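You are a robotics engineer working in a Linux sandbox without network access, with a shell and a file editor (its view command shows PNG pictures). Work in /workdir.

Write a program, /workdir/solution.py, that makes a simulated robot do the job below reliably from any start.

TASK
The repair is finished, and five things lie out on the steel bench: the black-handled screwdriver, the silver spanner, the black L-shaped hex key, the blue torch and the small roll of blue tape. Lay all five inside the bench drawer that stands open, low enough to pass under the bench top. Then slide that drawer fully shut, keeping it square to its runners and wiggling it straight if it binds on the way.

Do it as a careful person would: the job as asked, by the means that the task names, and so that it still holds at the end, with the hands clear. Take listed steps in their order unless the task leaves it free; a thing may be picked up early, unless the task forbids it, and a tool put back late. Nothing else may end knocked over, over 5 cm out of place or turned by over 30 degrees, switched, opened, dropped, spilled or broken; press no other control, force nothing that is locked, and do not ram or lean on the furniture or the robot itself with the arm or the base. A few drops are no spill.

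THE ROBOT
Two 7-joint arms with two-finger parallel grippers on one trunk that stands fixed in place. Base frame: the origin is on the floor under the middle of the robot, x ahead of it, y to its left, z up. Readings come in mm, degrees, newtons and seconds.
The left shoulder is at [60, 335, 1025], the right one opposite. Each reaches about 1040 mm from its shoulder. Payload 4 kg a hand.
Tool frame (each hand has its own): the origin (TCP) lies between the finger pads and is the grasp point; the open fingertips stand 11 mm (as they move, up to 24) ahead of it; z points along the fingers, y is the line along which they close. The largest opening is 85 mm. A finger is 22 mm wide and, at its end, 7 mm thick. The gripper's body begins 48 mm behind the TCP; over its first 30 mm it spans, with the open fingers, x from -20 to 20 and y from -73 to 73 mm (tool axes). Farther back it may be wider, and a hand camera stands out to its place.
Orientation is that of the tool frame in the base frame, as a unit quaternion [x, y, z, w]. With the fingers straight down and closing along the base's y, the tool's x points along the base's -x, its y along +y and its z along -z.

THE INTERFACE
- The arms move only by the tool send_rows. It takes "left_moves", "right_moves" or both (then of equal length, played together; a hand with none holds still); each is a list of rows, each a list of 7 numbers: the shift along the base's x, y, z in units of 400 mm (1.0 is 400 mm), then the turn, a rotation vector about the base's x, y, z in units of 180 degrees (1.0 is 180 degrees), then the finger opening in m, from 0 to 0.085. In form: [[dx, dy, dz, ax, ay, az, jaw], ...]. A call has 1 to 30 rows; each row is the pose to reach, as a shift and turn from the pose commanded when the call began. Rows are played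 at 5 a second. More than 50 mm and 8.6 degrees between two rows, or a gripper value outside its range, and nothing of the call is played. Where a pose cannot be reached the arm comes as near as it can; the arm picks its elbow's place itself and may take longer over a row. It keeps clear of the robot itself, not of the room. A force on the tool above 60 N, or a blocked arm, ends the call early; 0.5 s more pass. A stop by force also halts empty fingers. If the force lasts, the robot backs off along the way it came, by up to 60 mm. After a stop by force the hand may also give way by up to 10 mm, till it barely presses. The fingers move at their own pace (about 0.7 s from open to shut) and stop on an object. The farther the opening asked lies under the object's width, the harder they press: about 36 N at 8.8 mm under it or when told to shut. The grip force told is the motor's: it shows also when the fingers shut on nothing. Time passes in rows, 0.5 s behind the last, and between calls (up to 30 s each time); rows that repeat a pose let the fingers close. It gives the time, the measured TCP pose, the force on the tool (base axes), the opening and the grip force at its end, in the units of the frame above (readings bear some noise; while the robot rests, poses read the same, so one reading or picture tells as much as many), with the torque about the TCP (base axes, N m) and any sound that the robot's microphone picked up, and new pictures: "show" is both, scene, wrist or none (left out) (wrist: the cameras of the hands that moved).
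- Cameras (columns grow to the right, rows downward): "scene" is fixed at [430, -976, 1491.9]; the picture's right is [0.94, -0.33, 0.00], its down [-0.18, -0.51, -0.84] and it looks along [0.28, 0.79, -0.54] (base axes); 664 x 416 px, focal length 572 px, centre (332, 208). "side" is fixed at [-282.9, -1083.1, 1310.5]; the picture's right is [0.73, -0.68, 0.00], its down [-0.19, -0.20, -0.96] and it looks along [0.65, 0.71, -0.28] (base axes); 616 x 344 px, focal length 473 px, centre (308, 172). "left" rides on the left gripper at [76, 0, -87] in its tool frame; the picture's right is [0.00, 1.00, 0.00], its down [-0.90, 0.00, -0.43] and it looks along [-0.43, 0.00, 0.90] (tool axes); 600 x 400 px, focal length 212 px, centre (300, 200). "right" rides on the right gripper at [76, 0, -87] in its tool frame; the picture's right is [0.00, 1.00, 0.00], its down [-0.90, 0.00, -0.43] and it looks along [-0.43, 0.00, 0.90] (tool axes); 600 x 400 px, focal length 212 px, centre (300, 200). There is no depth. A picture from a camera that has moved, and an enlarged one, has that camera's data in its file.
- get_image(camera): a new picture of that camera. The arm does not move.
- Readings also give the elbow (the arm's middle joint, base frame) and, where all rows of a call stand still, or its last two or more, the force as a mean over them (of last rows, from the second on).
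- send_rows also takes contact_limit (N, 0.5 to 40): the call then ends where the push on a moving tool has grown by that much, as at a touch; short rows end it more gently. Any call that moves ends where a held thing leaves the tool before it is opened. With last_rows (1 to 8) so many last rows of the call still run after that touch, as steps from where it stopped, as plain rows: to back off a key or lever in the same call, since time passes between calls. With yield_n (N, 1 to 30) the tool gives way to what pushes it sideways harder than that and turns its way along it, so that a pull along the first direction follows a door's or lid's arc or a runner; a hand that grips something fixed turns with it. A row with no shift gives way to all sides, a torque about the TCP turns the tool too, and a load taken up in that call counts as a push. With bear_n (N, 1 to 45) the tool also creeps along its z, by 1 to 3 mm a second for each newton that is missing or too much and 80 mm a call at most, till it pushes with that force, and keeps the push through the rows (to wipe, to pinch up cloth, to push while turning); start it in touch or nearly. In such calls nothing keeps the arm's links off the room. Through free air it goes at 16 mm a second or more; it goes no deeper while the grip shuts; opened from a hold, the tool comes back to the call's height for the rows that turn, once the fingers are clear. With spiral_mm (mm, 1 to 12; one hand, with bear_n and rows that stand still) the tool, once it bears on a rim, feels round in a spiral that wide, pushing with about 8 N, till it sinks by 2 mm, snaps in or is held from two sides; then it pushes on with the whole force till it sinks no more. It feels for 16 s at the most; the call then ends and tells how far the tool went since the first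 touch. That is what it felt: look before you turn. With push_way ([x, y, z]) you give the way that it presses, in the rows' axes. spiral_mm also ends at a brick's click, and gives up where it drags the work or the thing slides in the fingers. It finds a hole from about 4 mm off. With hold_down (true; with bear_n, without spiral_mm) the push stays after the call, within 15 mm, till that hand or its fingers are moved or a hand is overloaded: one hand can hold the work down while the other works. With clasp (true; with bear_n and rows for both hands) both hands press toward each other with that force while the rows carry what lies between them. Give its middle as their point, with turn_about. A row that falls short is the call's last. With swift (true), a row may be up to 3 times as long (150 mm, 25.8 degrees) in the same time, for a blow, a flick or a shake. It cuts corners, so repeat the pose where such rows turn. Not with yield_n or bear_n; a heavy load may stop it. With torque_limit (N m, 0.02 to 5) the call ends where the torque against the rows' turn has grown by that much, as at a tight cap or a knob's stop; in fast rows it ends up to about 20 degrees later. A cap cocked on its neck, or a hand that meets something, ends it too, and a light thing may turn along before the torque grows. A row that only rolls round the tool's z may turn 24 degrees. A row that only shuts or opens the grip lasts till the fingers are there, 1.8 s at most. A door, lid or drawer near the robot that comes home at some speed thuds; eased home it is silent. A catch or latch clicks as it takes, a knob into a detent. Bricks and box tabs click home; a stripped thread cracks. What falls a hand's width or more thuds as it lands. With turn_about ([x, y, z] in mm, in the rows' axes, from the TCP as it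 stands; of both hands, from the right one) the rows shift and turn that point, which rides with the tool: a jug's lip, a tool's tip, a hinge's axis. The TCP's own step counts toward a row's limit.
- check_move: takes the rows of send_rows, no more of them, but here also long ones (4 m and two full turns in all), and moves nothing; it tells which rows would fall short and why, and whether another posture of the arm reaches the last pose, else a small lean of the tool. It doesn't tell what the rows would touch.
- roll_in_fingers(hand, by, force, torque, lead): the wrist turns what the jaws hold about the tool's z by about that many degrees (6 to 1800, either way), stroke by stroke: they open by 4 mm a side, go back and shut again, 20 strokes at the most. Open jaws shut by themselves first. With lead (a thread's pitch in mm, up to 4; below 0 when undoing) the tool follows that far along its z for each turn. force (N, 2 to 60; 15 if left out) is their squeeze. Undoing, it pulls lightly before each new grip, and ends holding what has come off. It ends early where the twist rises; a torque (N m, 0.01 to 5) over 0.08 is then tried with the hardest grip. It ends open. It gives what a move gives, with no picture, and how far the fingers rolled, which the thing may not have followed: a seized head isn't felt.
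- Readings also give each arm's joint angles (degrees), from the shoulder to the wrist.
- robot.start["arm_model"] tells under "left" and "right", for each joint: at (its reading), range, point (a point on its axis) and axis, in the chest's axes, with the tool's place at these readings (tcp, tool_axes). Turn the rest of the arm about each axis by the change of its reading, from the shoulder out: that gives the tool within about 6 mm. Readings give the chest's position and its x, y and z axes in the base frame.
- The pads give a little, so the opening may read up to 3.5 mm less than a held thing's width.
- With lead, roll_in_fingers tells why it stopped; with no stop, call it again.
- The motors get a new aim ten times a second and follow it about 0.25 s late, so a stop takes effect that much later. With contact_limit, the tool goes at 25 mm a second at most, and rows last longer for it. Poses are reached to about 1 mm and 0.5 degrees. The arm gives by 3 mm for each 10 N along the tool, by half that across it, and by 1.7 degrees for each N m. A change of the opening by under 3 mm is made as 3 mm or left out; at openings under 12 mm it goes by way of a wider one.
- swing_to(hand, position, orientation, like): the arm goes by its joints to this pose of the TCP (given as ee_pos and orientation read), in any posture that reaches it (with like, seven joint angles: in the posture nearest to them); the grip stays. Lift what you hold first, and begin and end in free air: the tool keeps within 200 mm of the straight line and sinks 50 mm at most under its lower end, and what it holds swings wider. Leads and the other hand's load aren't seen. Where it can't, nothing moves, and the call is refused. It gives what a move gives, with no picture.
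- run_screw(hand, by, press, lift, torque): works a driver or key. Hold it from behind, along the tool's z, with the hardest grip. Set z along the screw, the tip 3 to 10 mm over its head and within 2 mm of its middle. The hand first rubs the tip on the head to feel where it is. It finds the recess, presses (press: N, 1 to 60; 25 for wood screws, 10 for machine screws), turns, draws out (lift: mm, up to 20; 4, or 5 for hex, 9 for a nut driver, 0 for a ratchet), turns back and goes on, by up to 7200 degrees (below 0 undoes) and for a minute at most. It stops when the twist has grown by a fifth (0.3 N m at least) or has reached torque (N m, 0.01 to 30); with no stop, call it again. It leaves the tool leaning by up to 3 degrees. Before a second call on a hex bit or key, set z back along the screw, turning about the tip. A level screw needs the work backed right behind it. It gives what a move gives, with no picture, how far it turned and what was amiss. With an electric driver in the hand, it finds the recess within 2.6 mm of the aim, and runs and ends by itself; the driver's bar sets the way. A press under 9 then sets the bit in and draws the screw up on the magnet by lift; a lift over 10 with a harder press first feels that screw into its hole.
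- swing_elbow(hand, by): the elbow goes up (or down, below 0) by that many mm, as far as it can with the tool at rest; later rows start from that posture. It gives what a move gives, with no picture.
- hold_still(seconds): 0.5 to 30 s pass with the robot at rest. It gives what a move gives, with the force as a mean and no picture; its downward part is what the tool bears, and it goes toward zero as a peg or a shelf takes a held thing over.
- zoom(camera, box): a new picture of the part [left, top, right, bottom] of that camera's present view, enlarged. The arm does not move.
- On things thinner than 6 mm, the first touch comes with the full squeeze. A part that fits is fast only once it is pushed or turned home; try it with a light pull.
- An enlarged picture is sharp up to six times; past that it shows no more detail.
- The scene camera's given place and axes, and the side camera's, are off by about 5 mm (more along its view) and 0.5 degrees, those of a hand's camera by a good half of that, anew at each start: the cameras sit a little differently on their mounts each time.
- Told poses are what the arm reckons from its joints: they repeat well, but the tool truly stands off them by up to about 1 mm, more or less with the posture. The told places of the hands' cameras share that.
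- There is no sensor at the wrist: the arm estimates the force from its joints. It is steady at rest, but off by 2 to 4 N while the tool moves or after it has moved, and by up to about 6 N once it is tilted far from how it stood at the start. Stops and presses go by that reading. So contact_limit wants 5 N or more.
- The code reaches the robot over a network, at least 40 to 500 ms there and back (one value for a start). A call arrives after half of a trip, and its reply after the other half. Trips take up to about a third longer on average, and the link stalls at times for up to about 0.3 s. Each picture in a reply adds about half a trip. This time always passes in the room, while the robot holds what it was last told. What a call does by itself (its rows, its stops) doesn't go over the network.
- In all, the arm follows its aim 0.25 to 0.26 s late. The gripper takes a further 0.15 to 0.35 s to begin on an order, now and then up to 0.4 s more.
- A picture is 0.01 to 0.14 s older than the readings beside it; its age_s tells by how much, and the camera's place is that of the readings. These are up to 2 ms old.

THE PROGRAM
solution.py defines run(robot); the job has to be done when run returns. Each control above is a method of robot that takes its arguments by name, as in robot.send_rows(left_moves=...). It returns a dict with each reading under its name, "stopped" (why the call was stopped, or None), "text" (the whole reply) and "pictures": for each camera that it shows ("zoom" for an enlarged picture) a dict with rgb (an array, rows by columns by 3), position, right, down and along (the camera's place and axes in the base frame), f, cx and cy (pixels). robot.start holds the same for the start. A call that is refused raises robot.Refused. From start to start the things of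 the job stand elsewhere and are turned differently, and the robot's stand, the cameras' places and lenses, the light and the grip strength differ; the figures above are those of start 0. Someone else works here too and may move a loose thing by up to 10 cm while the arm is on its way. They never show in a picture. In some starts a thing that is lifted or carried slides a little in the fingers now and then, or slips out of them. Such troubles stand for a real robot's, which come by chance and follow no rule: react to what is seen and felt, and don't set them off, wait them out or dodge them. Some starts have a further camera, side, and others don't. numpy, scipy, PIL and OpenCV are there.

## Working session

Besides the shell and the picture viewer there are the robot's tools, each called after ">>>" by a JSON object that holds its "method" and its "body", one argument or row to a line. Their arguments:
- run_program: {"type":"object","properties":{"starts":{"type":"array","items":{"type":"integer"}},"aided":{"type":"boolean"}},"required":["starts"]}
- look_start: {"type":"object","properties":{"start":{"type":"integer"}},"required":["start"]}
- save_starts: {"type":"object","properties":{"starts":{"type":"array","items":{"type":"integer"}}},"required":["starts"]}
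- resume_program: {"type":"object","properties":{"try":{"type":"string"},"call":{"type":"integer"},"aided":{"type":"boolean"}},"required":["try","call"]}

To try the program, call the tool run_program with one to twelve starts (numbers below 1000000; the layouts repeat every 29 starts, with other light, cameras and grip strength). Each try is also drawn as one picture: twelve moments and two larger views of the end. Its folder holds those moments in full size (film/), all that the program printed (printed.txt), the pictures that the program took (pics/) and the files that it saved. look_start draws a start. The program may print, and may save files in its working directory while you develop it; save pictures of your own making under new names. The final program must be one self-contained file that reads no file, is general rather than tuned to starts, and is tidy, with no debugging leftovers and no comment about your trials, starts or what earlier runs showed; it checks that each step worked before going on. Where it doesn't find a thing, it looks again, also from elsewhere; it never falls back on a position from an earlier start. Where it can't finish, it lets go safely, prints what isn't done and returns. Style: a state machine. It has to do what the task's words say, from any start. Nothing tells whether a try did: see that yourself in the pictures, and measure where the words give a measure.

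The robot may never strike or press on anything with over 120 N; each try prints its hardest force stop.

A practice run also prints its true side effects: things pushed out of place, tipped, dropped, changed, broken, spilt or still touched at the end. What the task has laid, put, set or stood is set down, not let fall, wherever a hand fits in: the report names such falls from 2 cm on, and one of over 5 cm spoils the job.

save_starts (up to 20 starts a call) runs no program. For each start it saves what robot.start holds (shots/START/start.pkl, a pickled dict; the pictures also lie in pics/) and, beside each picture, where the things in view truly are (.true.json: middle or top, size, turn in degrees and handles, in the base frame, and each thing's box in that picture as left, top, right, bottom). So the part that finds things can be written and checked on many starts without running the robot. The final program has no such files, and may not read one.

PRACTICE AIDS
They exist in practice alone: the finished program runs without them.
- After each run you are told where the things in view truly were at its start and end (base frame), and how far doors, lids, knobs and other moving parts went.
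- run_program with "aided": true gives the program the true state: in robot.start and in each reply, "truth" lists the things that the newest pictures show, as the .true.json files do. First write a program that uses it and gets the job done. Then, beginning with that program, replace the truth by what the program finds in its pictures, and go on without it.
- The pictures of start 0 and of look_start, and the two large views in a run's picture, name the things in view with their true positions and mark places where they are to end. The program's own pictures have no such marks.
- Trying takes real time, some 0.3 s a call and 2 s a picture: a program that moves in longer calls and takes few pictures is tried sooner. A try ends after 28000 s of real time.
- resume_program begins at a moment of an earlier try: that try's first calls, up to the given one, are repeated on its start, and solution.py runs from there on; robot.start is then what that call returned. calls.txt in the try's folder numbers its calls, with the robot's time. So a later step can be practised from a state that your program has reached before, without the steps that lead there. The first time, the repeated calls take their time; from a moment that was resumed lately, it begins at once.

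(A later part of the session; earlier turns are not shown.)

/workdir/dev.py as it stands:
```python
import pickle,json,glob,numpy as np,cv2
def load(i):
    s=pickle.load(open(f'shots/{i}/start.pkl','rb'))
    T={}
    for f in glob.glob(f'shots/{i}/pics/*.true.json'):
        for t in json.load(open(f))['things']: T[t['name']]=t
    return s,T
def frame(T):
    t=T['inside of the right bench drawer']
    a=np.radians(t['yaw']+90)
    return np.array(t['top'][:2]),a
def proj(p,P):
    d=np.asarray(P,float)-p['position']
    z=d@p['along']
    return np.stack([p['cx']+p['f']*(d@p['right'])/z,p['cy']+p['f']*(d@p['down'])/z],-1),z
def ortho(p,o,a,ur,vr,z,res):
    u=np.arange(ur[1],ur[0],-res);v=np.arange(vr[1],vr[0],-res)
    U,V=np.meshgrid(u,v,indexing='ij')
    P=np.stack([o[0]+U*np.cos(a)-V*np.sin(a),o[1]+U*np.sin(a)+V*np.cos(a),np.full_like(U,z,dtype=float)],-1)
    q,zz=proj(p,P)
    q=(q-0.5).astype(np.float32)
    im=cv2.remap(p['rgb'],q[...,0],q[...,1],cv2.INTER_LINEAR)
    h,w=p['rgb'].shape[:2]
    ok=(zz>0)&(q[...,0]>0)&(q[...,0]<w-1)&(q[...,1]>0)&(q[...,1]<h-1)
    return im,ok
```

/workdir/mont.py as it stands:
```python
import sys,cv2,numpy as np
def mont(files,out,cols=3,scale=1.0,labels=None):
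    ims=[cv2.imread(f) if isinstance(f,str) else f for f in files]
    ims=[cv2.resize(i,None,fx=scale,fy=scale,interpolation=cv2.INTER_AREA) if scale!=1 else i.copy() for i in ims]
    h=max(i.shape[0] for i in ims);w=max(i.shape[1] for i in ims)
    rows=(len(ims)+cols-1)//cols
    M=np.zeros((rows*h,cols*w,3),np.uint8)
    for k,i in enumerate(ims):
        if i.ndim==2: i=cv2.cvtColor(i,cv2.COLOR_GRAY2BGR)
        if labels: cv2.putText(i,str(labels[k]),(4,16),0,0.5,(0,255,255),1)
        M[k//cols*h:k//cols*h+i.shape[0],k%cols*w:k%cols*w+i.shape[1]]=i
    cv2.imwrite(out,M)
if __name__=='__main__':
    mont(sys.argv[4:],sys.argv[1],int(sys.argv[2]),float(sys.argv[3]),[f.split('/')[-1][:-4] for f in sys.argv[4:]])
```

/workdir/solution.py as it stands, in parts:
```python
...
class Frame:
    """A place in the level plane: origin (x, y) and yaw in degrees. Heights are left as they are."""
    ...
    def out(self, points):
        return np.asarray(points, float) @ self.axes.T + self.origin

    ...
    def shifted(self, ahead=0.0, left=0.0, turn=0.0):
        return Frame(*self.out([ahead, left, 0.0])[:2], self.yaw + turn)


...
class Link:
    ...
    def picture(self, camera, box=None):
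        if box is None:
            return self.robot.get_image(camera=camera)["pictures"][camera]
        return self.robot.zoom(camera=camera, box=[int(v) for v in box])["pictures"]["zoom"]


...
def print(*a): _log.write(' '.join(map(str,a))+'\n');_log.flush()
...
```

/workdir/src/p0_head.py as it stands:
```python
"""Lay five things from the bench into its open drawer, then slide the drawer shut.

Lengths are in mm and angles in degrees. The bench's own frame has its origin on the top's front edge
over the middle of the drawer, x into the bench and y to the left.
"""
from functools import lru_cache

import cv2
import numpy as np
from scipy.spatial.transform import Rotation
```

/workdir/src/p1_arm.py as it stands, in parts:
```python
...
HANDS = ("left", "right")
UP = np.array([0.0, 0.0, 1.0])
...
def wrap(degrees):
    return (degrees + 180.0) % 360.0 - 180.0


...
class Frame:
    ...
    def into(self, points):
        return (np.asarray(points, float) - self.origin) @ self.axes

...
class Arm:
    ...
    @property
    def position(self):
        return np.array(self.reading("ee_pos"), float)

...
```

View /workdir/v/a.png

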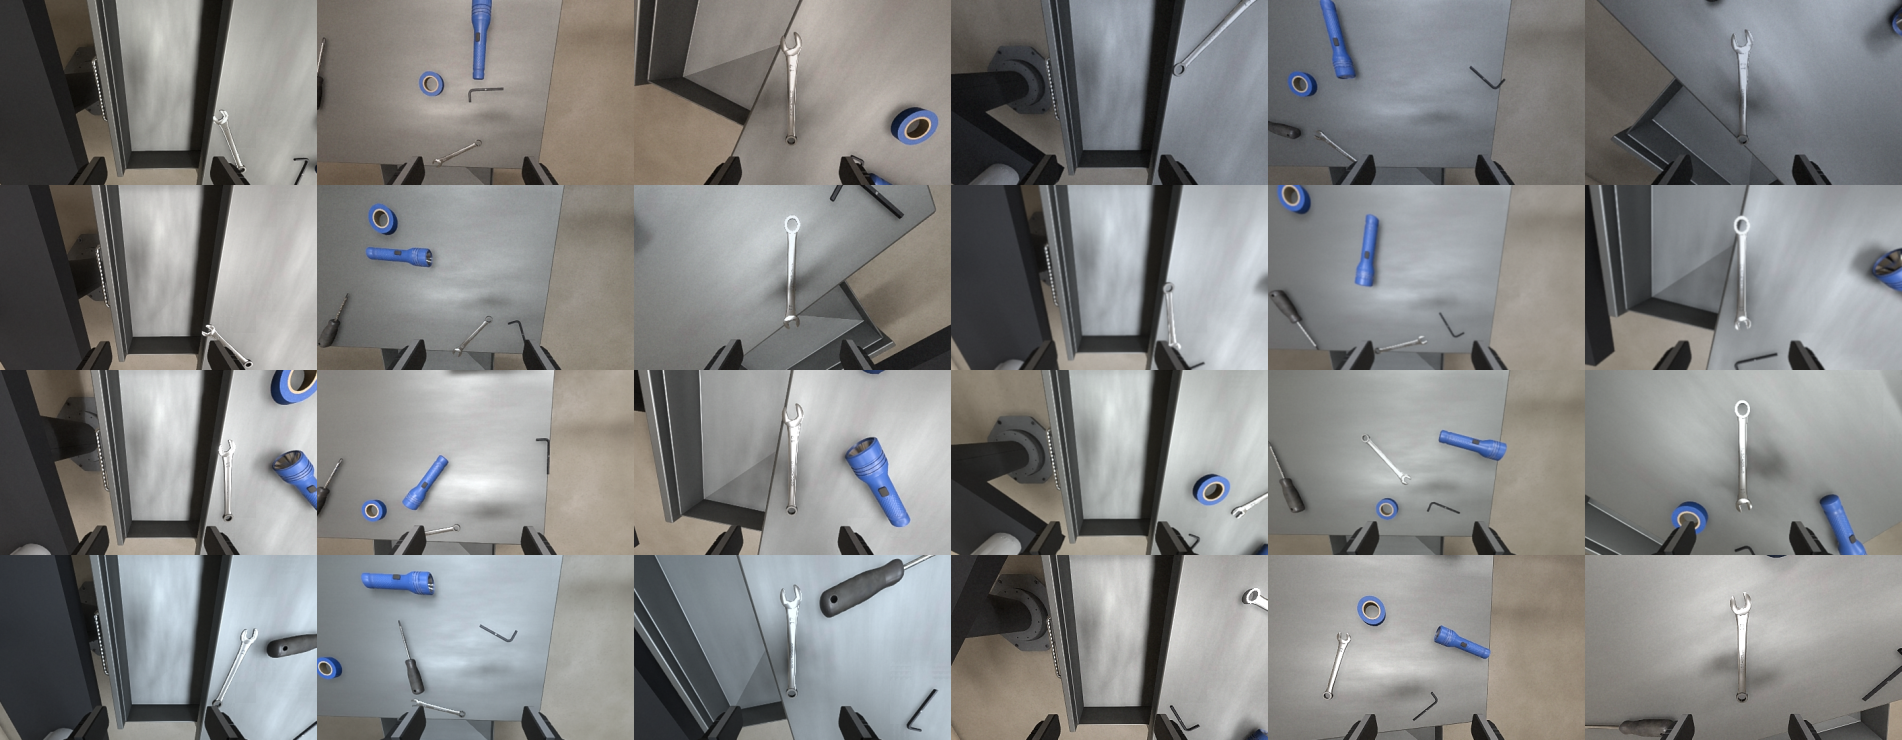

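```bash
cd /workdir; cat > t4.py <<'E'
from dev import *
from solution import Frame
pics=[]
for f in glob.glob('runs/00[78]*/[ds][01].pkl'):
    d=pickle.load(open(f,'rb'));pics.append((d['pic'],Frame(*d['bench']),3))
for i in range(40):
    s,T=load(i);o,a=frame(T);B=Frame(*o,np.degrees(a)).shifted(-10)
    for c,p in s['pictures'].items(): pics.append((p,B,1))
def tomo(axis,rng,along):
    A,Z=np.meshgrid(np.arange(*rng,1.),np.arange(830,570,-1.));S=np.zeros(A.shape);N=np.zeros(A.shape)+1e-6
    for p,B,w in pics:
        g=np.log(cv2.GaussianBlur(p['rgb'].astype(np.float32).mean(2),(0,0),.6)+12)
        G=np.hypot(cv2.Sobel(g,5,1,0),cv2.Sobel(g,5,0,1))/8;G=G/(G+.08)
        for t in along:
            P=np.stack([A,np.full_like(A,t),Z] if axis==0 else [np.full_like(A,t),A,Z],-1)
            q,z=proj(p,B.out(P));q=(q-.5).astype(np.float32)
            h,wd=G.shape;ok=(z>0)&(q[...,0]>0)&(q[...,0]<wd-1)&(q[...,1]>0)&(q[...,1]<(h-1 if wd!=600 else 235))
            S+=w*ok*cv2.remap(G,q[...,0],q[...,1],1);N+=w*ok
    M=S/N
    from scipy.ndimage import maximum_filter
    pk=np.argwhere((M==maximum_filter(M,7))&(M>np.percentile(M,97)))
    print(axis,[(int(A[i,j]),int(Z[i,j]),round(M[i,j],2)) for i,j in pk if 1].__repr__().replace('np.float64',''))
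    return cv2.resize((255*(M-M.min())/(M.max()-M.min())).astype(np.uint8),None,fx=2,fy=2)
a=tomo(0,(-290,40),(-150,-50,0,50,150));b=tomo(1,(-260,-170),(-180,-120,-60));c=tomo(1,(170,260),(-180,-120,-60));d=tomo(1,(-400,-300),(100,200,300))
cv2.imwrite('v/a.png',np.hstack([a,b,c,d]))
E
python3 t4.py
```

```text
0 [(2, 797, (0.65)), (1, 761, (0.53)), (18, 756, (0.47)), (-211, 755, (0.54)), (-207, 736, (0.54)), (-210, 722, (0.54)), (-220, 692, (0.46)), (-14, 690, (0.53)), (-223, 682, (0.47)), (-225, 673, (0.47)), (-9, 673, (0.5)), (-3, 652, (0.51)), (-231, 651, (0.49)), (-204, 650, (0.48)), (-2, 648, (0.51)), (-232, 646, (0.49)), (-205, 643, (0.48)), (1, 639, (0.51)), (-206, 638, (0.48)), (-207, 633, (0.48)), (-218, 586, (0.49))]
1 [(-216, 732, (0.56)), (-218, 636, (0.53)), (-236, 613, (0.4))]
1 [(219, 732, (0.52)), (218, 637, (0.49))]
1 [(-361, 802, (0.25)), (-349, 796, (0.4)), (-358, 776, (0.26)), (-362, 768, (0.28)), (-368, 756, (0.24)), (-373, 744, (0.23)), (-382, 724, (0.24)), (-386, 715, (0.24)), (-390, 706, (0.24)), (-398, 689, (0.23)), (-400, 682, (0.23))]
```

View /workdir/v/a.png

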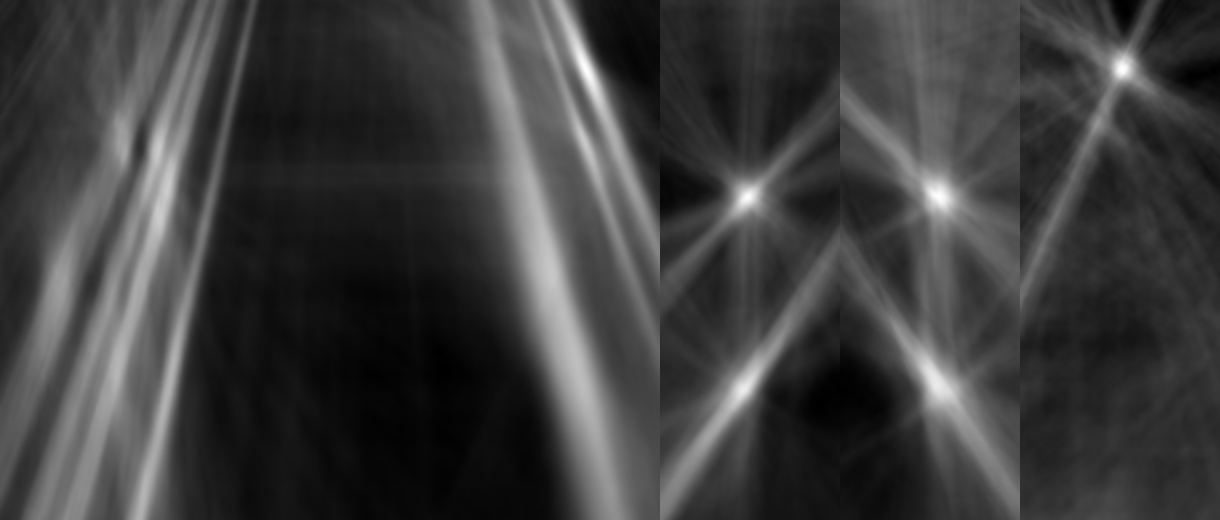

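```bash
cd /workdir; cat > src/p2_model.py <<'E'
# ---------------------------------------------------------------- the bench and the five things

TOP_Z, SLAB_UNDER_Z, BENCH_END_Y = 800.0, 760.0, -350.0
FLOOR_Z, WALL_Z, PANEL_Z, HANDLE_Z = 639.0, 733.0, 755.0, 690.0
# Places on the shut drawer along the bench's x; subtract how far it stands open.
HANDLE_X, PANEL_X, PANEL_BACK_X, INSIDE_X = -2.0, 31.0, 49.0, 56.0
INSIDE_HALF, PANEL_HALF, HANDLE_HALF = 215.0, 229.0, 55.0
# The back of the top is taken up by trays and other things that must stay as they are.
CLUTTER_X, CLUTTER_Y, CLUTTER_Z = 505.0, 620.0, 915.0


class Outline:
    """Edge points of a model: place (complex x + iy), unit normal, height, kind of edge, weight and part."""

    def __init__(self):
        self.groups = []

    def add(self, places, normals, z, kind, weight=1.0):
        self.groups.append((np.asarray(places), np.asarray(normals), z, kind, weight))

    def add_line(self, a, b, z, weight=1.0, spacing=6.0):
        places = np.linspace(a, b, 1 + int(abs(b - a) / spacing))
        self.add(places, np.full(len(places), 1j * (b - a) / abs(b - a)), z, "any", weight)

    @property
    def total(self):
        return sum(len(places) * weight for places, _, _, _, weight in self.groups if weight > 0)


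def bench_outline():
    outline = Outline()
    outline.add_line(1 + 1j * (BENCH_END_Y + 5), 1 + 500j, TOP_Z - 2, 0.7)
    outline.add_line(5 + 1j * (BENCH_END_Y + 1), 450 + 1j * (BENCH_END_Y + 1), TOP_Z - 2, 0.7)
    return outline


def drawer_outline(opening, outline=None):
    outline = outline or Outline()
    for x in (PANEL_X, PANEL_BACK_X):
        outline.add_line(x - opening - 1j * PANEL_HALF, x - opening + 1j * PANEL_HALF, PANEL_Z)
    for y in (-INSIDE_HALF - 2, INSIDE_HALF + 2):
        outline.add_line(INSIDE_X - opening + 1j * y, -10 + 1j * y, WALL_Z, 2.0)
    return outline


class Shape:
    """A thing seen from above, about its own middle with x along its length.

    `parts` are (x from, x to, kind of edge); `grips` are (x, y, width, height of the axis), the best first.
    """

    def __init__(self, name, draw, z, top, blur, parts, grips, turns=(0.0, 180.0), ends=()):
        self.name, self.z, self.blur, self.grips, self.turns = name, z, blur, grips, turns
        canvas = np.zeros((400, 1000), np.uint8)
        draw(Pen(canvas))
        smooth = cv2.GaussianBlur(canvas.astype(np.float32), (0, 0), 4.0)
        slope = -(cv2.Sobel(smooth, cv2.CV_32F, 1, 0) + 1j * cv2.Sobel(smooth, cv2.CV_32F, 0, 1))
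        cols, rows = np.vstack([c[::8, 0] for c in cv2.findContours(canvas, cv2.RETR_LIST, cv2.CHAIN_APPROX_NONE)[0]]).T
        places = Pen.to_mm(cols, rows)
        normals = slope[rows, cols] / np.maximum(np.abs(slope[rows, cols]), 1e-9)
        self.outline = Outline()
        for low, high, kind in parts:
            inside = (places.real >= low) & (places.real < high)
            self.outline.add(places[inside], normals[inside], z, kind)
        for a, b in ends:
            self.outline.add_line(a, b, z, -0.6, 2.0)
        rows, cols = np.nonzero(canvas[::24, ::24])
        body = np.concatenate([places[::2], Pen.to_mm(cols * 24, rows * 24)])
        self.body = np.stack([body.real, body.imag, top(body.real) + 0.0 * body.real], -1)
        self.reach = float(np.abs(places).max())


class Pen:
    """Draws in mm on a canvas of four pixels a mm."""

    def __init__(self, canvas):
        self.canvas = canvas

    @staticmethod
    def to_mm(cols, rows):
        return (cols - 500 + 1j * (rows - 200)) / 4.0

    @staticmethod
    def to_pixels(points):
        return np.round(np.array(points, float) * 4 + [500, 200]).astype(np.int32)

    def profile(self, *stations):
        points = list(stations) + [(x, -half) for x, half in stations[::-1]]
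        cv2.fillPoly(self.canvas, [self.to_pixels(points)], 1)

    def disc(self, x, radius, ink=1):
        cv2.circle(self.canvas, tuple(int(v) for v in self.to_pixels((x, 0))), int(radius * 4), ink, -1)

    def stroke(self, points, width, ink=1):
        cv2.polylines(self.canvas, [self.to_pixels(points)], False, ink, int(width * 4))


def draw_screwdriver(pen):
    pen.profile((101, 1), (97, 2.7), (4, 2.7), (4, 10), (0, 13.3), (-10, 13), (-22, 13.8), (-40, 16.6),
                (-84, 17), (-94, 13.5), (-101, 4))


def draw_spanner(pen):
    pen.profile((60, 9.3), (45, 7.6), (0, 6.2), (-66, 5.8))
    pen.disc(72.5, 14.6)
    pen.disc(-75.5, 10.3)
    pen.disc(-75.5, 6.0, 0)
    pen.stroke([(75, 0), (95, 0)], 12.5, 0)


def hex_key(side):
    def draw(pen):
        pen.stroke([(x, y * side) for x, y in ((-44, -15), (35, -15), (41, -12.5), (43.7, -6), (43.7, 15))], 6.2)
    ends = [(-50 + 1j * y * side, -90 + 1j * y * side) for y in (-12, -18)]
    ends += [(52 + 1j * y * side, 80 + 1j * y * side) for y in (-12, -18)]
    return Shape("hex key", draw, 3.0, lambda x: 6.0, 1.2, [(-60, -5, "dark"), (-5, 36, "dark"), (36, 60, "dark")],
                 [(x, -15.0 * side, 6.0, 3.0) for x in (8.0, -10.0, -30.0)], ends=ends)


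def draw_torch(pen):
    pen.profile((83.5, 20), (81, 22), (48, 22), (38, 19), (26, 14.7), (-72, 14.5), (-79, 12), (-83, 4))


def draw_tape(pen):
    pen.disc(0, 30.5)
    pen.disc(0, 19.5, 0)


@lru_cache(maxsize=None)
def shapes():
    """Each thing's name with the shapes it can lie in."""
    screwdriver = Shape("screwdriver", draw_screwdriver, 15.0, lambda x: np.where(x < 5, 32.0, 19.0), 1.3,
                        [(-110, -50, "dark"), (-50, 5, "dark"), (5, 110, "any")],
                        [(-48.0, 0.0, 33.0, 15.5), (-66.0, 0.0, 34.0, 15.5), (-82.0, 0.0, 34.0, 15.5),
                         (-10.0, 0.0, 27.0, 15.0)])
    spanner = Shape("spanner", draw_spanner, 4.5, lambda x: 9.0, 1.0,
                    [(-90, -64, "any"), (-64, 0, "any"), (0, 58, "any"), (58, 90, "any")],
                    [(x, 0.0, 13.0, 3.5) for x in (8.0, -20.0, 35.0, -48.0)],
                    ends=[(x * s + 1j * y, (x + 35) * s + 1j * y) for x in (94,) for s in (-1, 1) for y in (-6.5, 6.5)])
    torch = Shape("torch", draw_torch, 19.0, lambda x: np.interp(x, [-83, 25, 48], [30, 38, 44]), 2.5,
                  [(-90, -30, "blue"), (-30, 30, "blue"), (30, 90, "blue")],
                  [(0.0, 0.0, 30.0, 19.0), (-25.0, 0.0, 30.0, 17.5), (-58.0, 0.0, 30.0, 15.5), (66.0, 0.0, 44.0, 22.0)])
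    tape = Shape("tape", draw_tape, 13.0, lambda x: 19.0, 2.5, [(-40, 0, "blue"), (0, 40, "blue")],
                 [(0.0, 0.0, 61.0, 9.5)], turns=tuple(np.arange(0.0, 360.0, 22.5)))
    return {"screwdriver": [screwdriver], "spanner": [spanner], "hex key": [hex_key(1), hex_key(-1)],
            "torch": [torch], "tape": [tape]}


class Thing:
    """A shape that lies at `frame` on a surface of height `level`."""

    def __init__(self, shape, frame, level, score=0.0):
        self.shape, self.frame, self.level, self.score = shape, frame, level, score

    @property
    def middle(self):
        return self.frame.out([0.0, 0.0, self.level + self.shape.z])

    @property
    def body(self):
        return self.frame.out(self.shape.body) + self.level * UP


E
cat > src/p3_vision.py <<'E'
# ---------------------------------------------------------------- seeing

# What the open gripper hides in its own camera, as (right, down) over the focal length.
GRIPPER_IN_VIEW = np.array([(-0.49, 0.10), (-0.29, 0.10), (-0.29, 0.38), (-0.26, 0.57), (0.26, 0.57), (0.27, 0.38),
                            (0.27, 0.10), (0.48, 0.10), (0.66, 0.34), (0.98, 0.37), (1.5, 0.72), (1.5, 1.5),
                            (-1.5, 1.5), (-1.5, 0.72), (-0.98, 0.37), (-0.66, 0.34)])


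def project(picture, points):
    offset = np.asarray(points, float) - picture["position"]
    depth = np.maximum(offset @ picture["along"], 1e-3)
    return (picture["cx"] + picture["f"] * (offset @ picture["right"]) / depth,
            picture["cy"] + picture["f"] * (offset @ picture["down"]) / depth, depth)


def edge_field(values, blur, cell, faint):
    """Unit gradients as complex numbers, fading out for steps weaker than `faint`."""
    values = cv2.GaussianBlur(values, (0, 0), blur / cell)
    slope = (cv2.Sobel(values, cv2.CV_32F, 1, 0) + 1j * cv2.Sobel(values, cv2.CV_32F, 0, 1)) * (2.5 * blur / cell / 8)
    size = np.abs(slope)
    return slope * size / (size ** 2 + faint ** 2)


class PlanView:
    """A picture redrawn from above, for the plane at height z, over a box (x0, x1, y0, y1) of `frame`."""

    def __init__(self, picture, on_hand, frame, box, z, cell, blur):
        self.cell, self.blur, self.corner = cell, blur, complex(box[0], box[2])
        xs, ys = np.meshgrid(np.arange(box[0], box[1], cell), np.arange(box[2], box[3], cell))
        cols, rows, depth = project(picture, frame.out(np.stack([xs, ys, np.full_like(xs, z)], -1)))
        cols, rows = (np.clip(v - 0.5, -9, 9999).astype(np.float32) for v in (cols, rows))
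        rgb = np.asarray(picture["rgb"], np.float32)
        free = np.ones(rgb.shape[:2], np.uint8)
        if on_hand:
            hidden = GRIPPER_IN_VIEW * picture["f"] + [picture["cx"], picture["cy"]]
            cv2.fillPoly(free, [hidden.astype(np.int32)], 0)
        pixels_a_cell = cell * picture["f"] / np.median(depth)
        if 1.3 < pixels_a_cell < 20:
            rgb = cv2.GaussianBlur(rgb, (0, 0), 0.4 * pixels_a_cell)
        self.rgb = cv2.remap(rgb, cols, rows, cv2.INTER_LINEAR, borderMode=cv2.BORDER_REPLICATE)
        self.seen = (cv2.remap(free, cols, rows, cv2.INTER_NEAREST) * (depth > 20)).astype(np.float32)
        self.fields = {}

    def field(self, kind):
        """Edges of dark things, of blue things (both point outward) or of any kind (angle doubled)."""
        if kind not in self.fields:
            if kind == "blue":
                red, blue = self.rgb[..., 0], self.rgb[..., 2]
                edges = -edge_field((blue - red) / (blue + red + 30.0), self.blur, self.cell, 0.08)
            else:
                edges = edge_field(np.log(self.rgb.mean(2) + 15.0), self.blur, self.cell, 0.06)
            if kind == "any":
                edges = edges ** 2 / np.maximum(np.abs(edges), 1e-6)
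            self.fields[kind] = (edges * self.seen).astype(np.complex64)
        return self.fields[kind]

    def sample(self, grid, places):
        cells = (places - self.corner) / self.cell
        cols, rows = (np.atleast_2d(v).astype(np.float32) for v in (cells.real, cells.imag))
        if not np.iscomplexobj(grid):
            return cv2.remap(grid, cols, rows, cv2.INTER_LINEAR)
        pairs = cv2.remap(grid.view(np.float32).reshape(*grid.shape, 2), cols, rows, cv2.INTER_LINEAR)
        return pairs[..., 0] + 1j * pairs[..., 1]


def supports(outline, view_at, poses):
    """For poses (x, y, yaw), how well each group of the outline lies on edges: poses by groups, -1 to 1."""
    poses = np.atleast_2d(poses)
    shift, turn = (poses[:, 0] + 1j * poses[:, 1])[:, None], np.exp(1j * np.radians(poses[:, 2]))[:, None]
    result = []
    for places, normals, z, kind, _ in outline.groups:
        view = view_at(z)
        wanted = (normals * turn) ** (2 if kind == "any" else 1)
        result.append((view.sample(view.field(kind), shift + turn * places) * np.conj(wanted)).real.mean(1))
    return np.stack(result, -1)


def fit_of(outline, view_at, poses):
    weights = np.array([len(group[0]) * group[4] for group in outline.groups])
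    support = supports(outline, view_at, poses)
    return np.where(weights < 0, np.maximum(support, 0.0), support) @ weights / outline.total


def polish(outline, view_at, pose, mm, degrees):
    """The best fitting pose near this one, by ever finer grids."""
    ticks = np.linspace(-1, 1, 7)
    grid = np.stack(np.meshgrid(ticks, ticks, ticks), -1).reshape(-1, 3) * [mm, mm, degrees]
    for scale in (1.0, 0.5, 0.2):
        poses = np.asarray(pose) + scale * grid
        fits = fit_of(outline, view_at, poses)
        pose = poses[np.argmax(fits)]
    return pose, float(fits.max())


def sweep(outline, fields, view, yaws, allowed, keep, apart):
    """The `keep` best poses of the outline anywhere in the view; `fields` maps (z, kind) to edge fields."""
    height, width = view.seen.shape
    margin = int(max(np.abs(group[0]).max() for group in outline.groups) / view.cell) + 2
    size = (fft.next_fast_len(height + margin), fft.next_fast_len(width + margin))
    spectra = {key: fft.fft2(field, size) for key, field in fields.items()}
    best, best_yaw = np.full((height, width), -1.0, np.float32), np.zeros((height, width))
    for yaw in yaws:
        turn = np.exp(1j * np.radians(yaw))
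        kernels = {key: np.zeros(size, np.complex64) for key in fields}
        for places, normals, z, kind, weight in outline.groups:
            if (z, kind) in kernels:
                cells = places * turn / view.cell
                index = (np.round(cells.imag).astype(int) % size[0], np.round(cells.real).astype(int) % size[1])
                np.add.at(kernels[z, kind], index, weight * (normals * turn) ** (2 if kind == "any" else 1))
        fit = fft.ifft2(sum(spectra[key] * np.conj(fft.fft2(kernels[key])) for key in fields)).real[:height, :width]
        best_yaw[fit > best] = yaw
        best = np.maximum(best, fit)
    rows, cols = np.indices(best.shape)
    places = view.corner + (cols + 1j * rows) * view.cell
    best[~allowed(places)] = -np.inf
    poses = []
    while len(poses) < keep and best.max() > 0:
        peak = np.unravel_index(np.argmax(best), best.shape)
        poses.append((places[peak].real, places[peak].imag, best_yaw[peak]))
        best[np.abs(places - places[peak]) < apart] = -np.inf
    return poses


def find_thing(name, picture, on_hand, frame, box, level):
    """The best match for this thing with its middle in the box of `frame`; its score runs from 0 to 1."""
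    best = None
    for shape in shapes()[name]:
        z, pad = level + shape.z, shape.reach + 30.0
        wide = PlanView(picture, on_hand, frame, np.add(box, [-pad, pad, -pad, pad]), z, 2.0, max(shape.blur, 1.6))
        kinds = {group[3] for group in shape.outline.groups if group[4] > 0}
        yaws = [0.0] if name == "tape" else np.arange(0.0, 360.0, 3.0 if shape.reach > 60 else 5.0)
        candidates = sweep(shape.outline, {(shape.z, kind): wide.field(kind) for kind in kinds}, wide, yaws,
                           lambda p: (p.real >= box[0]) & (p.real <= box[1]) & (p.imag >= box[2]) & (p.imag <= box[3]),
                           4, 12.0)
        for x, y, yaw in candidates:
            near = PlanView(picture, on_hand, frame, (x - pad, x + pad, y - pad, y + pad), z, 0.7, shape.blur)
            pose, fit = polish(shape.outline, lambda _: near, (x, y, yaw), 3.0, 0.0 if name == "tape" else 3.0)
            if shape.reach > 60:
                turned, turned_fit = polish(shape.outline, lambda _: near, pose + [0, 0, 180], 5.0, 2.0)
                pose, fit = (turned, turned_fit) if turned_fit > fit else (pose, fit)
            parts = [s for s, group in zip(supports(shape.outline, lambda _: near, pose)[0], shape.outline.groups)
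                     if group[4] > 0]
            score = 0.7 * fit + 0.3 * min(parts)
            if best is None or score > best.score:
                best = Thing(shape, frame.shifted(*pose), level, score)
    return best


def guess_benches(pictures):
    """Likely places of the bench with its drawer open, from all pictures together; the likeliest first."""
    outline = drawer_outline(TYPICAL_OPENING, bench_outline())
    fields = {}
    for z in (TOP_Z - 2, PANEL_Z, WALL_Z):
        total = 0.0
        for name, picture in pictures.items():
            view = PlanView(picture, name in HANDS, Frame(0, 0, 0), (-300, 1400, -1300, 1300), z, 4.0, 4.0)
            total = total + view.field("any")
        pairs = cv2.GaussianBlur(np.dstack([total.real, total.imag]), (0, 0), 1.5)[::2, ::2]
        fields[z, "any"] = pairs[..., 0] + 1j * pairs[..., 1]
    view.cell, view.seen = 8.0, view.seen[::2, ::2]
    poses = sweep(outline, fields, view, np.arange(-90.0, 90.1, 1.5),
                  lambda p: (np.abs(p) > 350) & (np.abs(p) < 1000) & (p.real > 0), 3, 60.0)
    return [Frame(*pose) for pose in poses]


def fit_bench(picture, bench, opening, mm):
    """The bench's frame refitted in a hand's picture, and how well it fits."""
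    views = {z: PlanView(picture, True, bench, (-360, 480, -420, 540), z, 1.2, 1.8)
             for z in (TOP_Z - 2, PANEL_Z, WALL_Z)}
    outline = drawer_outline(opening, bench_outline())
    ticks, turns = np.arange(-mm, mm + 1, 2.5), np.arange(-3.0, 3.1, 0.5)
    poses = np.stack(np.meshgrid(ticks, ticks, turns), -1).reshape(-1, 3)
    pose, _ = polish(outline, views.get, poses[np.argmax(fit_of(outline, views.get, poses))], 2.5, 0.5)
    support = supports(outline, views.get, pose)[0]
    return bench.shifted(*pose), float(np.mean([support[0], support[2:4].mean(), support[4:].mean()]))


E
sed -i 's/^from scipy.spatial.transform/from scipy import fft\nfrom scipy.spatial.transform/' src/p0_head.py
sed -i 's/^INSIDE_HALF, PANEL_HALF.*/&\nTYPICAL_OPENING = 260.0/' src/p2_model.py
cat src/p0_head.py src/p1_arm.py src/p2_model.py src/p3_vision.py > core.py
cat > e1.py <<'E'
from core import *
from dev import load,frame
import time,glob,pickle
out=[]
for i in range(40):
    s,T=load(i);o,a=frame(T);B=Frame(*o,np.degrees(a)).shifted(-10);t=time.time()
    P={k:v for k,v in s['pictures'].items() if k!='side' or i%2}
    g=guess_benches(P)[0]
    out.append(f"{i}:{B.into(g.origin)[:2].round().astype(int).tolist()},{wrap(g.yaw-B.yaw):.1f}")
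print(' '.join(out),time.time()-t)
for f in sorted(glob.glob('runs/00[78]*/')):
    o=[]
    for k in '01':
        d=pickle.load(open(f+f'd{k}.pkl','rb'));B=Frame(*d['bench']);t=time.time()
        g,sc=fit_bench(d['pic'],B.shifted(12,-15,1.3),260,25)
        o.append(f"{B.into(g.origin)[:2].round(1)} {wrap(g.yaw-B.yaw):.2f} {sc:.2f}")
    print(f,o,round(time.time()-t,2))
E
python3 e1.py
```

```text
0:[0, 4],0.0 1:[6, 2],0.0 2:[4, 0],0.0 3:[0, 4],0.0 4:[6, 2],0.0 5:[-6, 2],0.0 6:[8, 4],0.0 7:[-4, 8],1.5 8:[6, -6],0.0 9:[-3, 2],0.0 10:[-2, 0],0.0 11:[4, 0],0.0 12:[3, 10],0.0 13:[8, -4],0.0 14:[0, -4],-1.5 15:[4, -4],0.0 16:[6, 0],0.0 17:[0, 0],0.0 18:[-6, 2],0.0 19:[-2, 6],-1.5 20:[0, 4],0.0 21:[2, 2],0.0 22:[4, 4],0.0 23:[-4, -4],0.0 24:[0, 4],0.0 25:[-8, -4],0.0 26:[2, 2],0.0 27:[3, -1],0.0 28:[-8, 12],0.0 29:[0, -4],0.0 30:[6, 2],0.0 31:[-4, 0],0.0 32:[8, -4],0.0 33:[-2, -6],0.0 34:[2, -6],0.0 35:[0, 4],0.0 36:[-4, 0],1.5 37:[6, 2],0.0 38:[2, -4],0.0 39:[-2, 0],0.0 0.6327922344207764
runs/007_start0/ ['[-0.8 -2.8] -0.83 0.47', '[ 1.9 -1.1] -0.05 0.48'] 0.24
runs/007_start1/ ['[ 3.2 -7.3] -0.15 0.50', '[-0.6  7. ] 0.55 0.51'] 0.25
runs/008_start10/ ['[-2.3 -3.2] 0.02 0.48', '[-2.   1.8] 0.22 0.48'] 0.22
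runs/008_start12/ ['[-1.5 -1.8] -0.55 0.49', '[0.1 1.2] 0.68 0.47'] 0.22
runs/008_start16/ ['[ 2.8 -1.7] 0.33 0.49', '[ 1.7 -2.7] 0.25 0.48'] 0.27
runs/008_start20/ ['[-3.7 -1.9] -0.32 0.49', '[4.8 1.9] 0.50 0.49'] 0.25
runs/008_start23/ ['[-0.3 -5. ] -0.87 0.49', '[0.6 0.7] -0.33 0.48'] 0.22
runs/008_start27/ ['[0.9 3.4] -0.43 0.48', '[ 1.9 -5.5] 0.30 0.47'] 0.21
runs/008_start3/ ['[-1.1  4.1] 0.00 0.49', '[ 1.6 -6.8] -0.12 0.50'] 0.21
runs/008_start9/ ['[-1.1 -4.9] 0.27 0.50', '[3.3 7.3] 0.05 0.48'] 0.19
```

```bash
cd /workdir; cat > e2.py <<'E'
from core import *
import time,glob,pickle,sys
from multiprocessing import Pool
N={'screwdriver':'cross screwdriver','spanner':'spanner','hex key':'hex key','torch':'torch','tape':'insulating tape'}
def one(f):
    d=pickle.load(open(f,'rb'));B=Frame(*d['bench']);res=[]
    for n,tn in N.items():
        close='/c_' in f
        if close and tn[:5].strip() not in f: continue
        t=d['truth'][tn];c=B.into(t['centre'])
        box=(c[0]-120,c[0]+120,c[1]-120,c[1]+120) if close else (-5,490,-355,600)
        th=find_thing(n,d['pic'],True,B,box,800)
        F=Frame(*t['centre'][:2],t['yaw']);e=F.into(th.frame.origin)[:2];da=wrap(th.frame.yaw-F.yaw) if n!='tape' else 0
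        # visible share
        tt=Thing(shapes()[n][0],F,800).body;v=PlanView(d['pic'],True,Frame(0,0,0),(c[0]*0+t['centre'][0]-130,t['centre'][0]+130,t['centre'][1]-130,t['centre'][1]+130),805,2,2)
        vis=v.sample(v.seen,tt[:,0]+1j*tt[:,1]).mean()
        res.append((n,f,close,th.score,e,da,vis))
    return res
if __name__=='__main__':
    fs=glob.glob('runs/00[78]*/s[01].pkl')+glob.glob('runs/00[78]*/s[01]z.pkl')+glob.glob('runs/00[78]*/c_*.pkl')
    t=time.time();R=sum(Pool(2).map(one,fs),[]);print(time.time()-t,len(R))
    for n in N:
        for kind in ('s','z','c'):
            r=[x for x in R if x[0]==n and ('c' if x[2] else 'z' if x[1].endswith('z.pkl') else 's')==kind]
            good=[x for x in r if np.hypot(*x[4])<20 and abs(x[5])<10];bad=[x for x in r if not(np.hypot(*x[4])<20 and abs(x[5])<10)]
            print(n,kind,'full',sorted(round(float(x[3]),2) for x in good if x[6]>.95)[:5],'bad',sorted([(round(float(x[3]),2),round(float(x[6]),1)) for x in bad])[::-1][:4],'missed',[x[1][5:] for x in bad if x[6]>.8])
            if kind=='c': E=np.array([[*x[4],x[5]] for x in good]);print('   err mean',E.mean(0).round(1),'sd',E.std(0).round(1),'max',abs(E).max(0).round(1))
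E
python3 e2.py
```

```text
66.15390253067017 250
screwdriver s full [0.58, 0.59, 0.6, 0.61, 0.63] bad [(0.54, 1.0), (0.47, 0.4)] missed ['008_start12/s0.pkl']
screwdriver z full [0.52, 0.59, 0.77, 0.79, 0.8] bad [(0.58, 0.0), (0.57, 0.2), (0.57, 0.0), (0.49, 0.0)] missed []
screwdriver c full [0.73, 0.76, 0.8, 0.81, 0.81] bad [] missed []
   err mean [-3.4  0.8 -0.6] sd [2.1 1.9 1.1] max [7.5 3.7 3.5]
spanner s full [0.48, 0.51, 0.54, 0.54, 0.56] bad [(0.51, 0.4), (0.5, 0.7), (0.49, 0.8), (0.49, 0.5)] missed ['008_start10/s1.pkl']
spanner z full [0.61, 0.63, 0.64, 0.72] bad [(0.56, 0.4), (0.51, 0.3), (0.48, 0.7), (0.48, 0.3)] missed []
spanner c full [0.49, 0.51, 0.53, 0.55, 0.55] bad [] missed []
   err mean [-2.5  0.1  0. ] sd [3.1 2.1 0.6] max [8.4 4.  1. ]
hex key s full [0.91, 0.92, 0.95, 0.95, 0.96] bad [(0.8, 0.8), (0.8, 0.0), (0.64, 0.5)] missed []
hex key z full [0.9, 0.97, 0.97, 0.98, 0.98] bad [(0.82, 0.0), (0.8, 0.0), (0.8, 0.0), (0.79, 0.0)] missed []
hex key c full [0.84, 0.95, 0.97, 0.97, 0.98] bad [] missed []
   err mean [-0.6  0.5 -0.4] sd [3.4 2.  0.4] max [7.2 4.  0.8]
torch s full [0.55, 0.76, 0.76, 0.77, 0.79] bad [(0.59, 1.0), (0.53, 0.9), (0.45, 0.8), (0.15, 0.0)] missed ['008_start10/s1.pkl', '008_start9/s1.pkl']
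torch z full [0.75, 0.76, 0.77, 0.79, 0.8] bad [(0.17, 0.0), (0.16, 0.0), (0.15, 0.0), (0.14, 0.1)] missed []
torch c full [0.8, 0.81, 0.81, 0.82, 0.84] bad [] missed []
   err mean [ 2.5 -1.8  0.4] sd [3.7 2.1 0.9] max [8.4 4.8 1.8]
tape s full [0.53, 0.7, 0.7, 0.7, 0.71] bad [] missed []
tape z full [0.73, 0.74, 0.76, 0.77, 0.8] bad [(0.34, 0.5), (0.28, 0.2), (0.21, 0.0), (0.19, 0.0)] missed []
tape c full [0.88, 0.88, 0.9, 0.9, 0.93] bad [] missed []
   err mean [-1.9  0.5  0. ] sd [2.5 1.9 0. ] max [7.8 3.7 0. ]
```

```bash
cd /workdir; cat > e3.py <<'E'
from core import *
import time,glob,pickle,sys
from multiprocessing import Pool
from mont import mont
N={'screwdriver':'cross screwdriver','spanner':'spanner','hex key':'hex key','torch':'torch','tape':'insulating tape'}
def crop(d,th,txt):
    v=PlanView(d['pic'],True,th.frame,(-125,125,-60,60),th.level+th.shape.z,.8,1);im=v.rgb.astype(np.uint8)[...,::-1].copy()
    im[v.seen==0,2]=150
    for g in th.shape.outline.groups:
        for p in g[0][::2]: im[int((p.imag+60)/.8),min(311,max(0,int((p.real+125)/.8)))]=(0,255,0) if g[4]>0 else (0,0,255)
    cv2.putText(im,txt,(2,12),0,.4,(0,255,255));return im
def one(f):
    d=pickle.load(open(f,'rb'));B=Frame(*d['bench']);res=[]
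    for n,tn in list(N.items())[:3]:
        t=d['truth'][tn]
        th=find_thing(n,d['pic'],True,B,(-5,490,-355,600),800)
        F=Frame(*t['centre'][:2],t['yaw']);e=F.into(th.frame.origin)[:2];da=wrap(th.frame.yaw-F.yaw) if n!='tape' else 0
        good=np.hypot(*e)<20 and abs(da)<10
        res.append((n,good,th.score,crop(d,th,f'{f[14:-4]} {th.score:.2f} {good}')))
    return res
if __name__=='__main__':
    fs=glob.glob('runs/00[78]*/s[01].pkl')+glob.glob('runs/00[78]*/s[01]z.pkl')
    R=sum(Pool(2).map(one,fs),[]);ims=[]
    for n in list(N)[:3]:
        ims+=[x[3] for x in sorted([x for x in R if x[0]==n and not x[1]],key=lambda x:-x[2])[:6]]
        ims+=[x[3] for x in sorted([x for x in R if x[0]==n and x[1]],key=lambda x:x[2])[:6]]
    mont(ims,'v/a.png',6)
E
python3 e3.py
```

```text
(no output)
```

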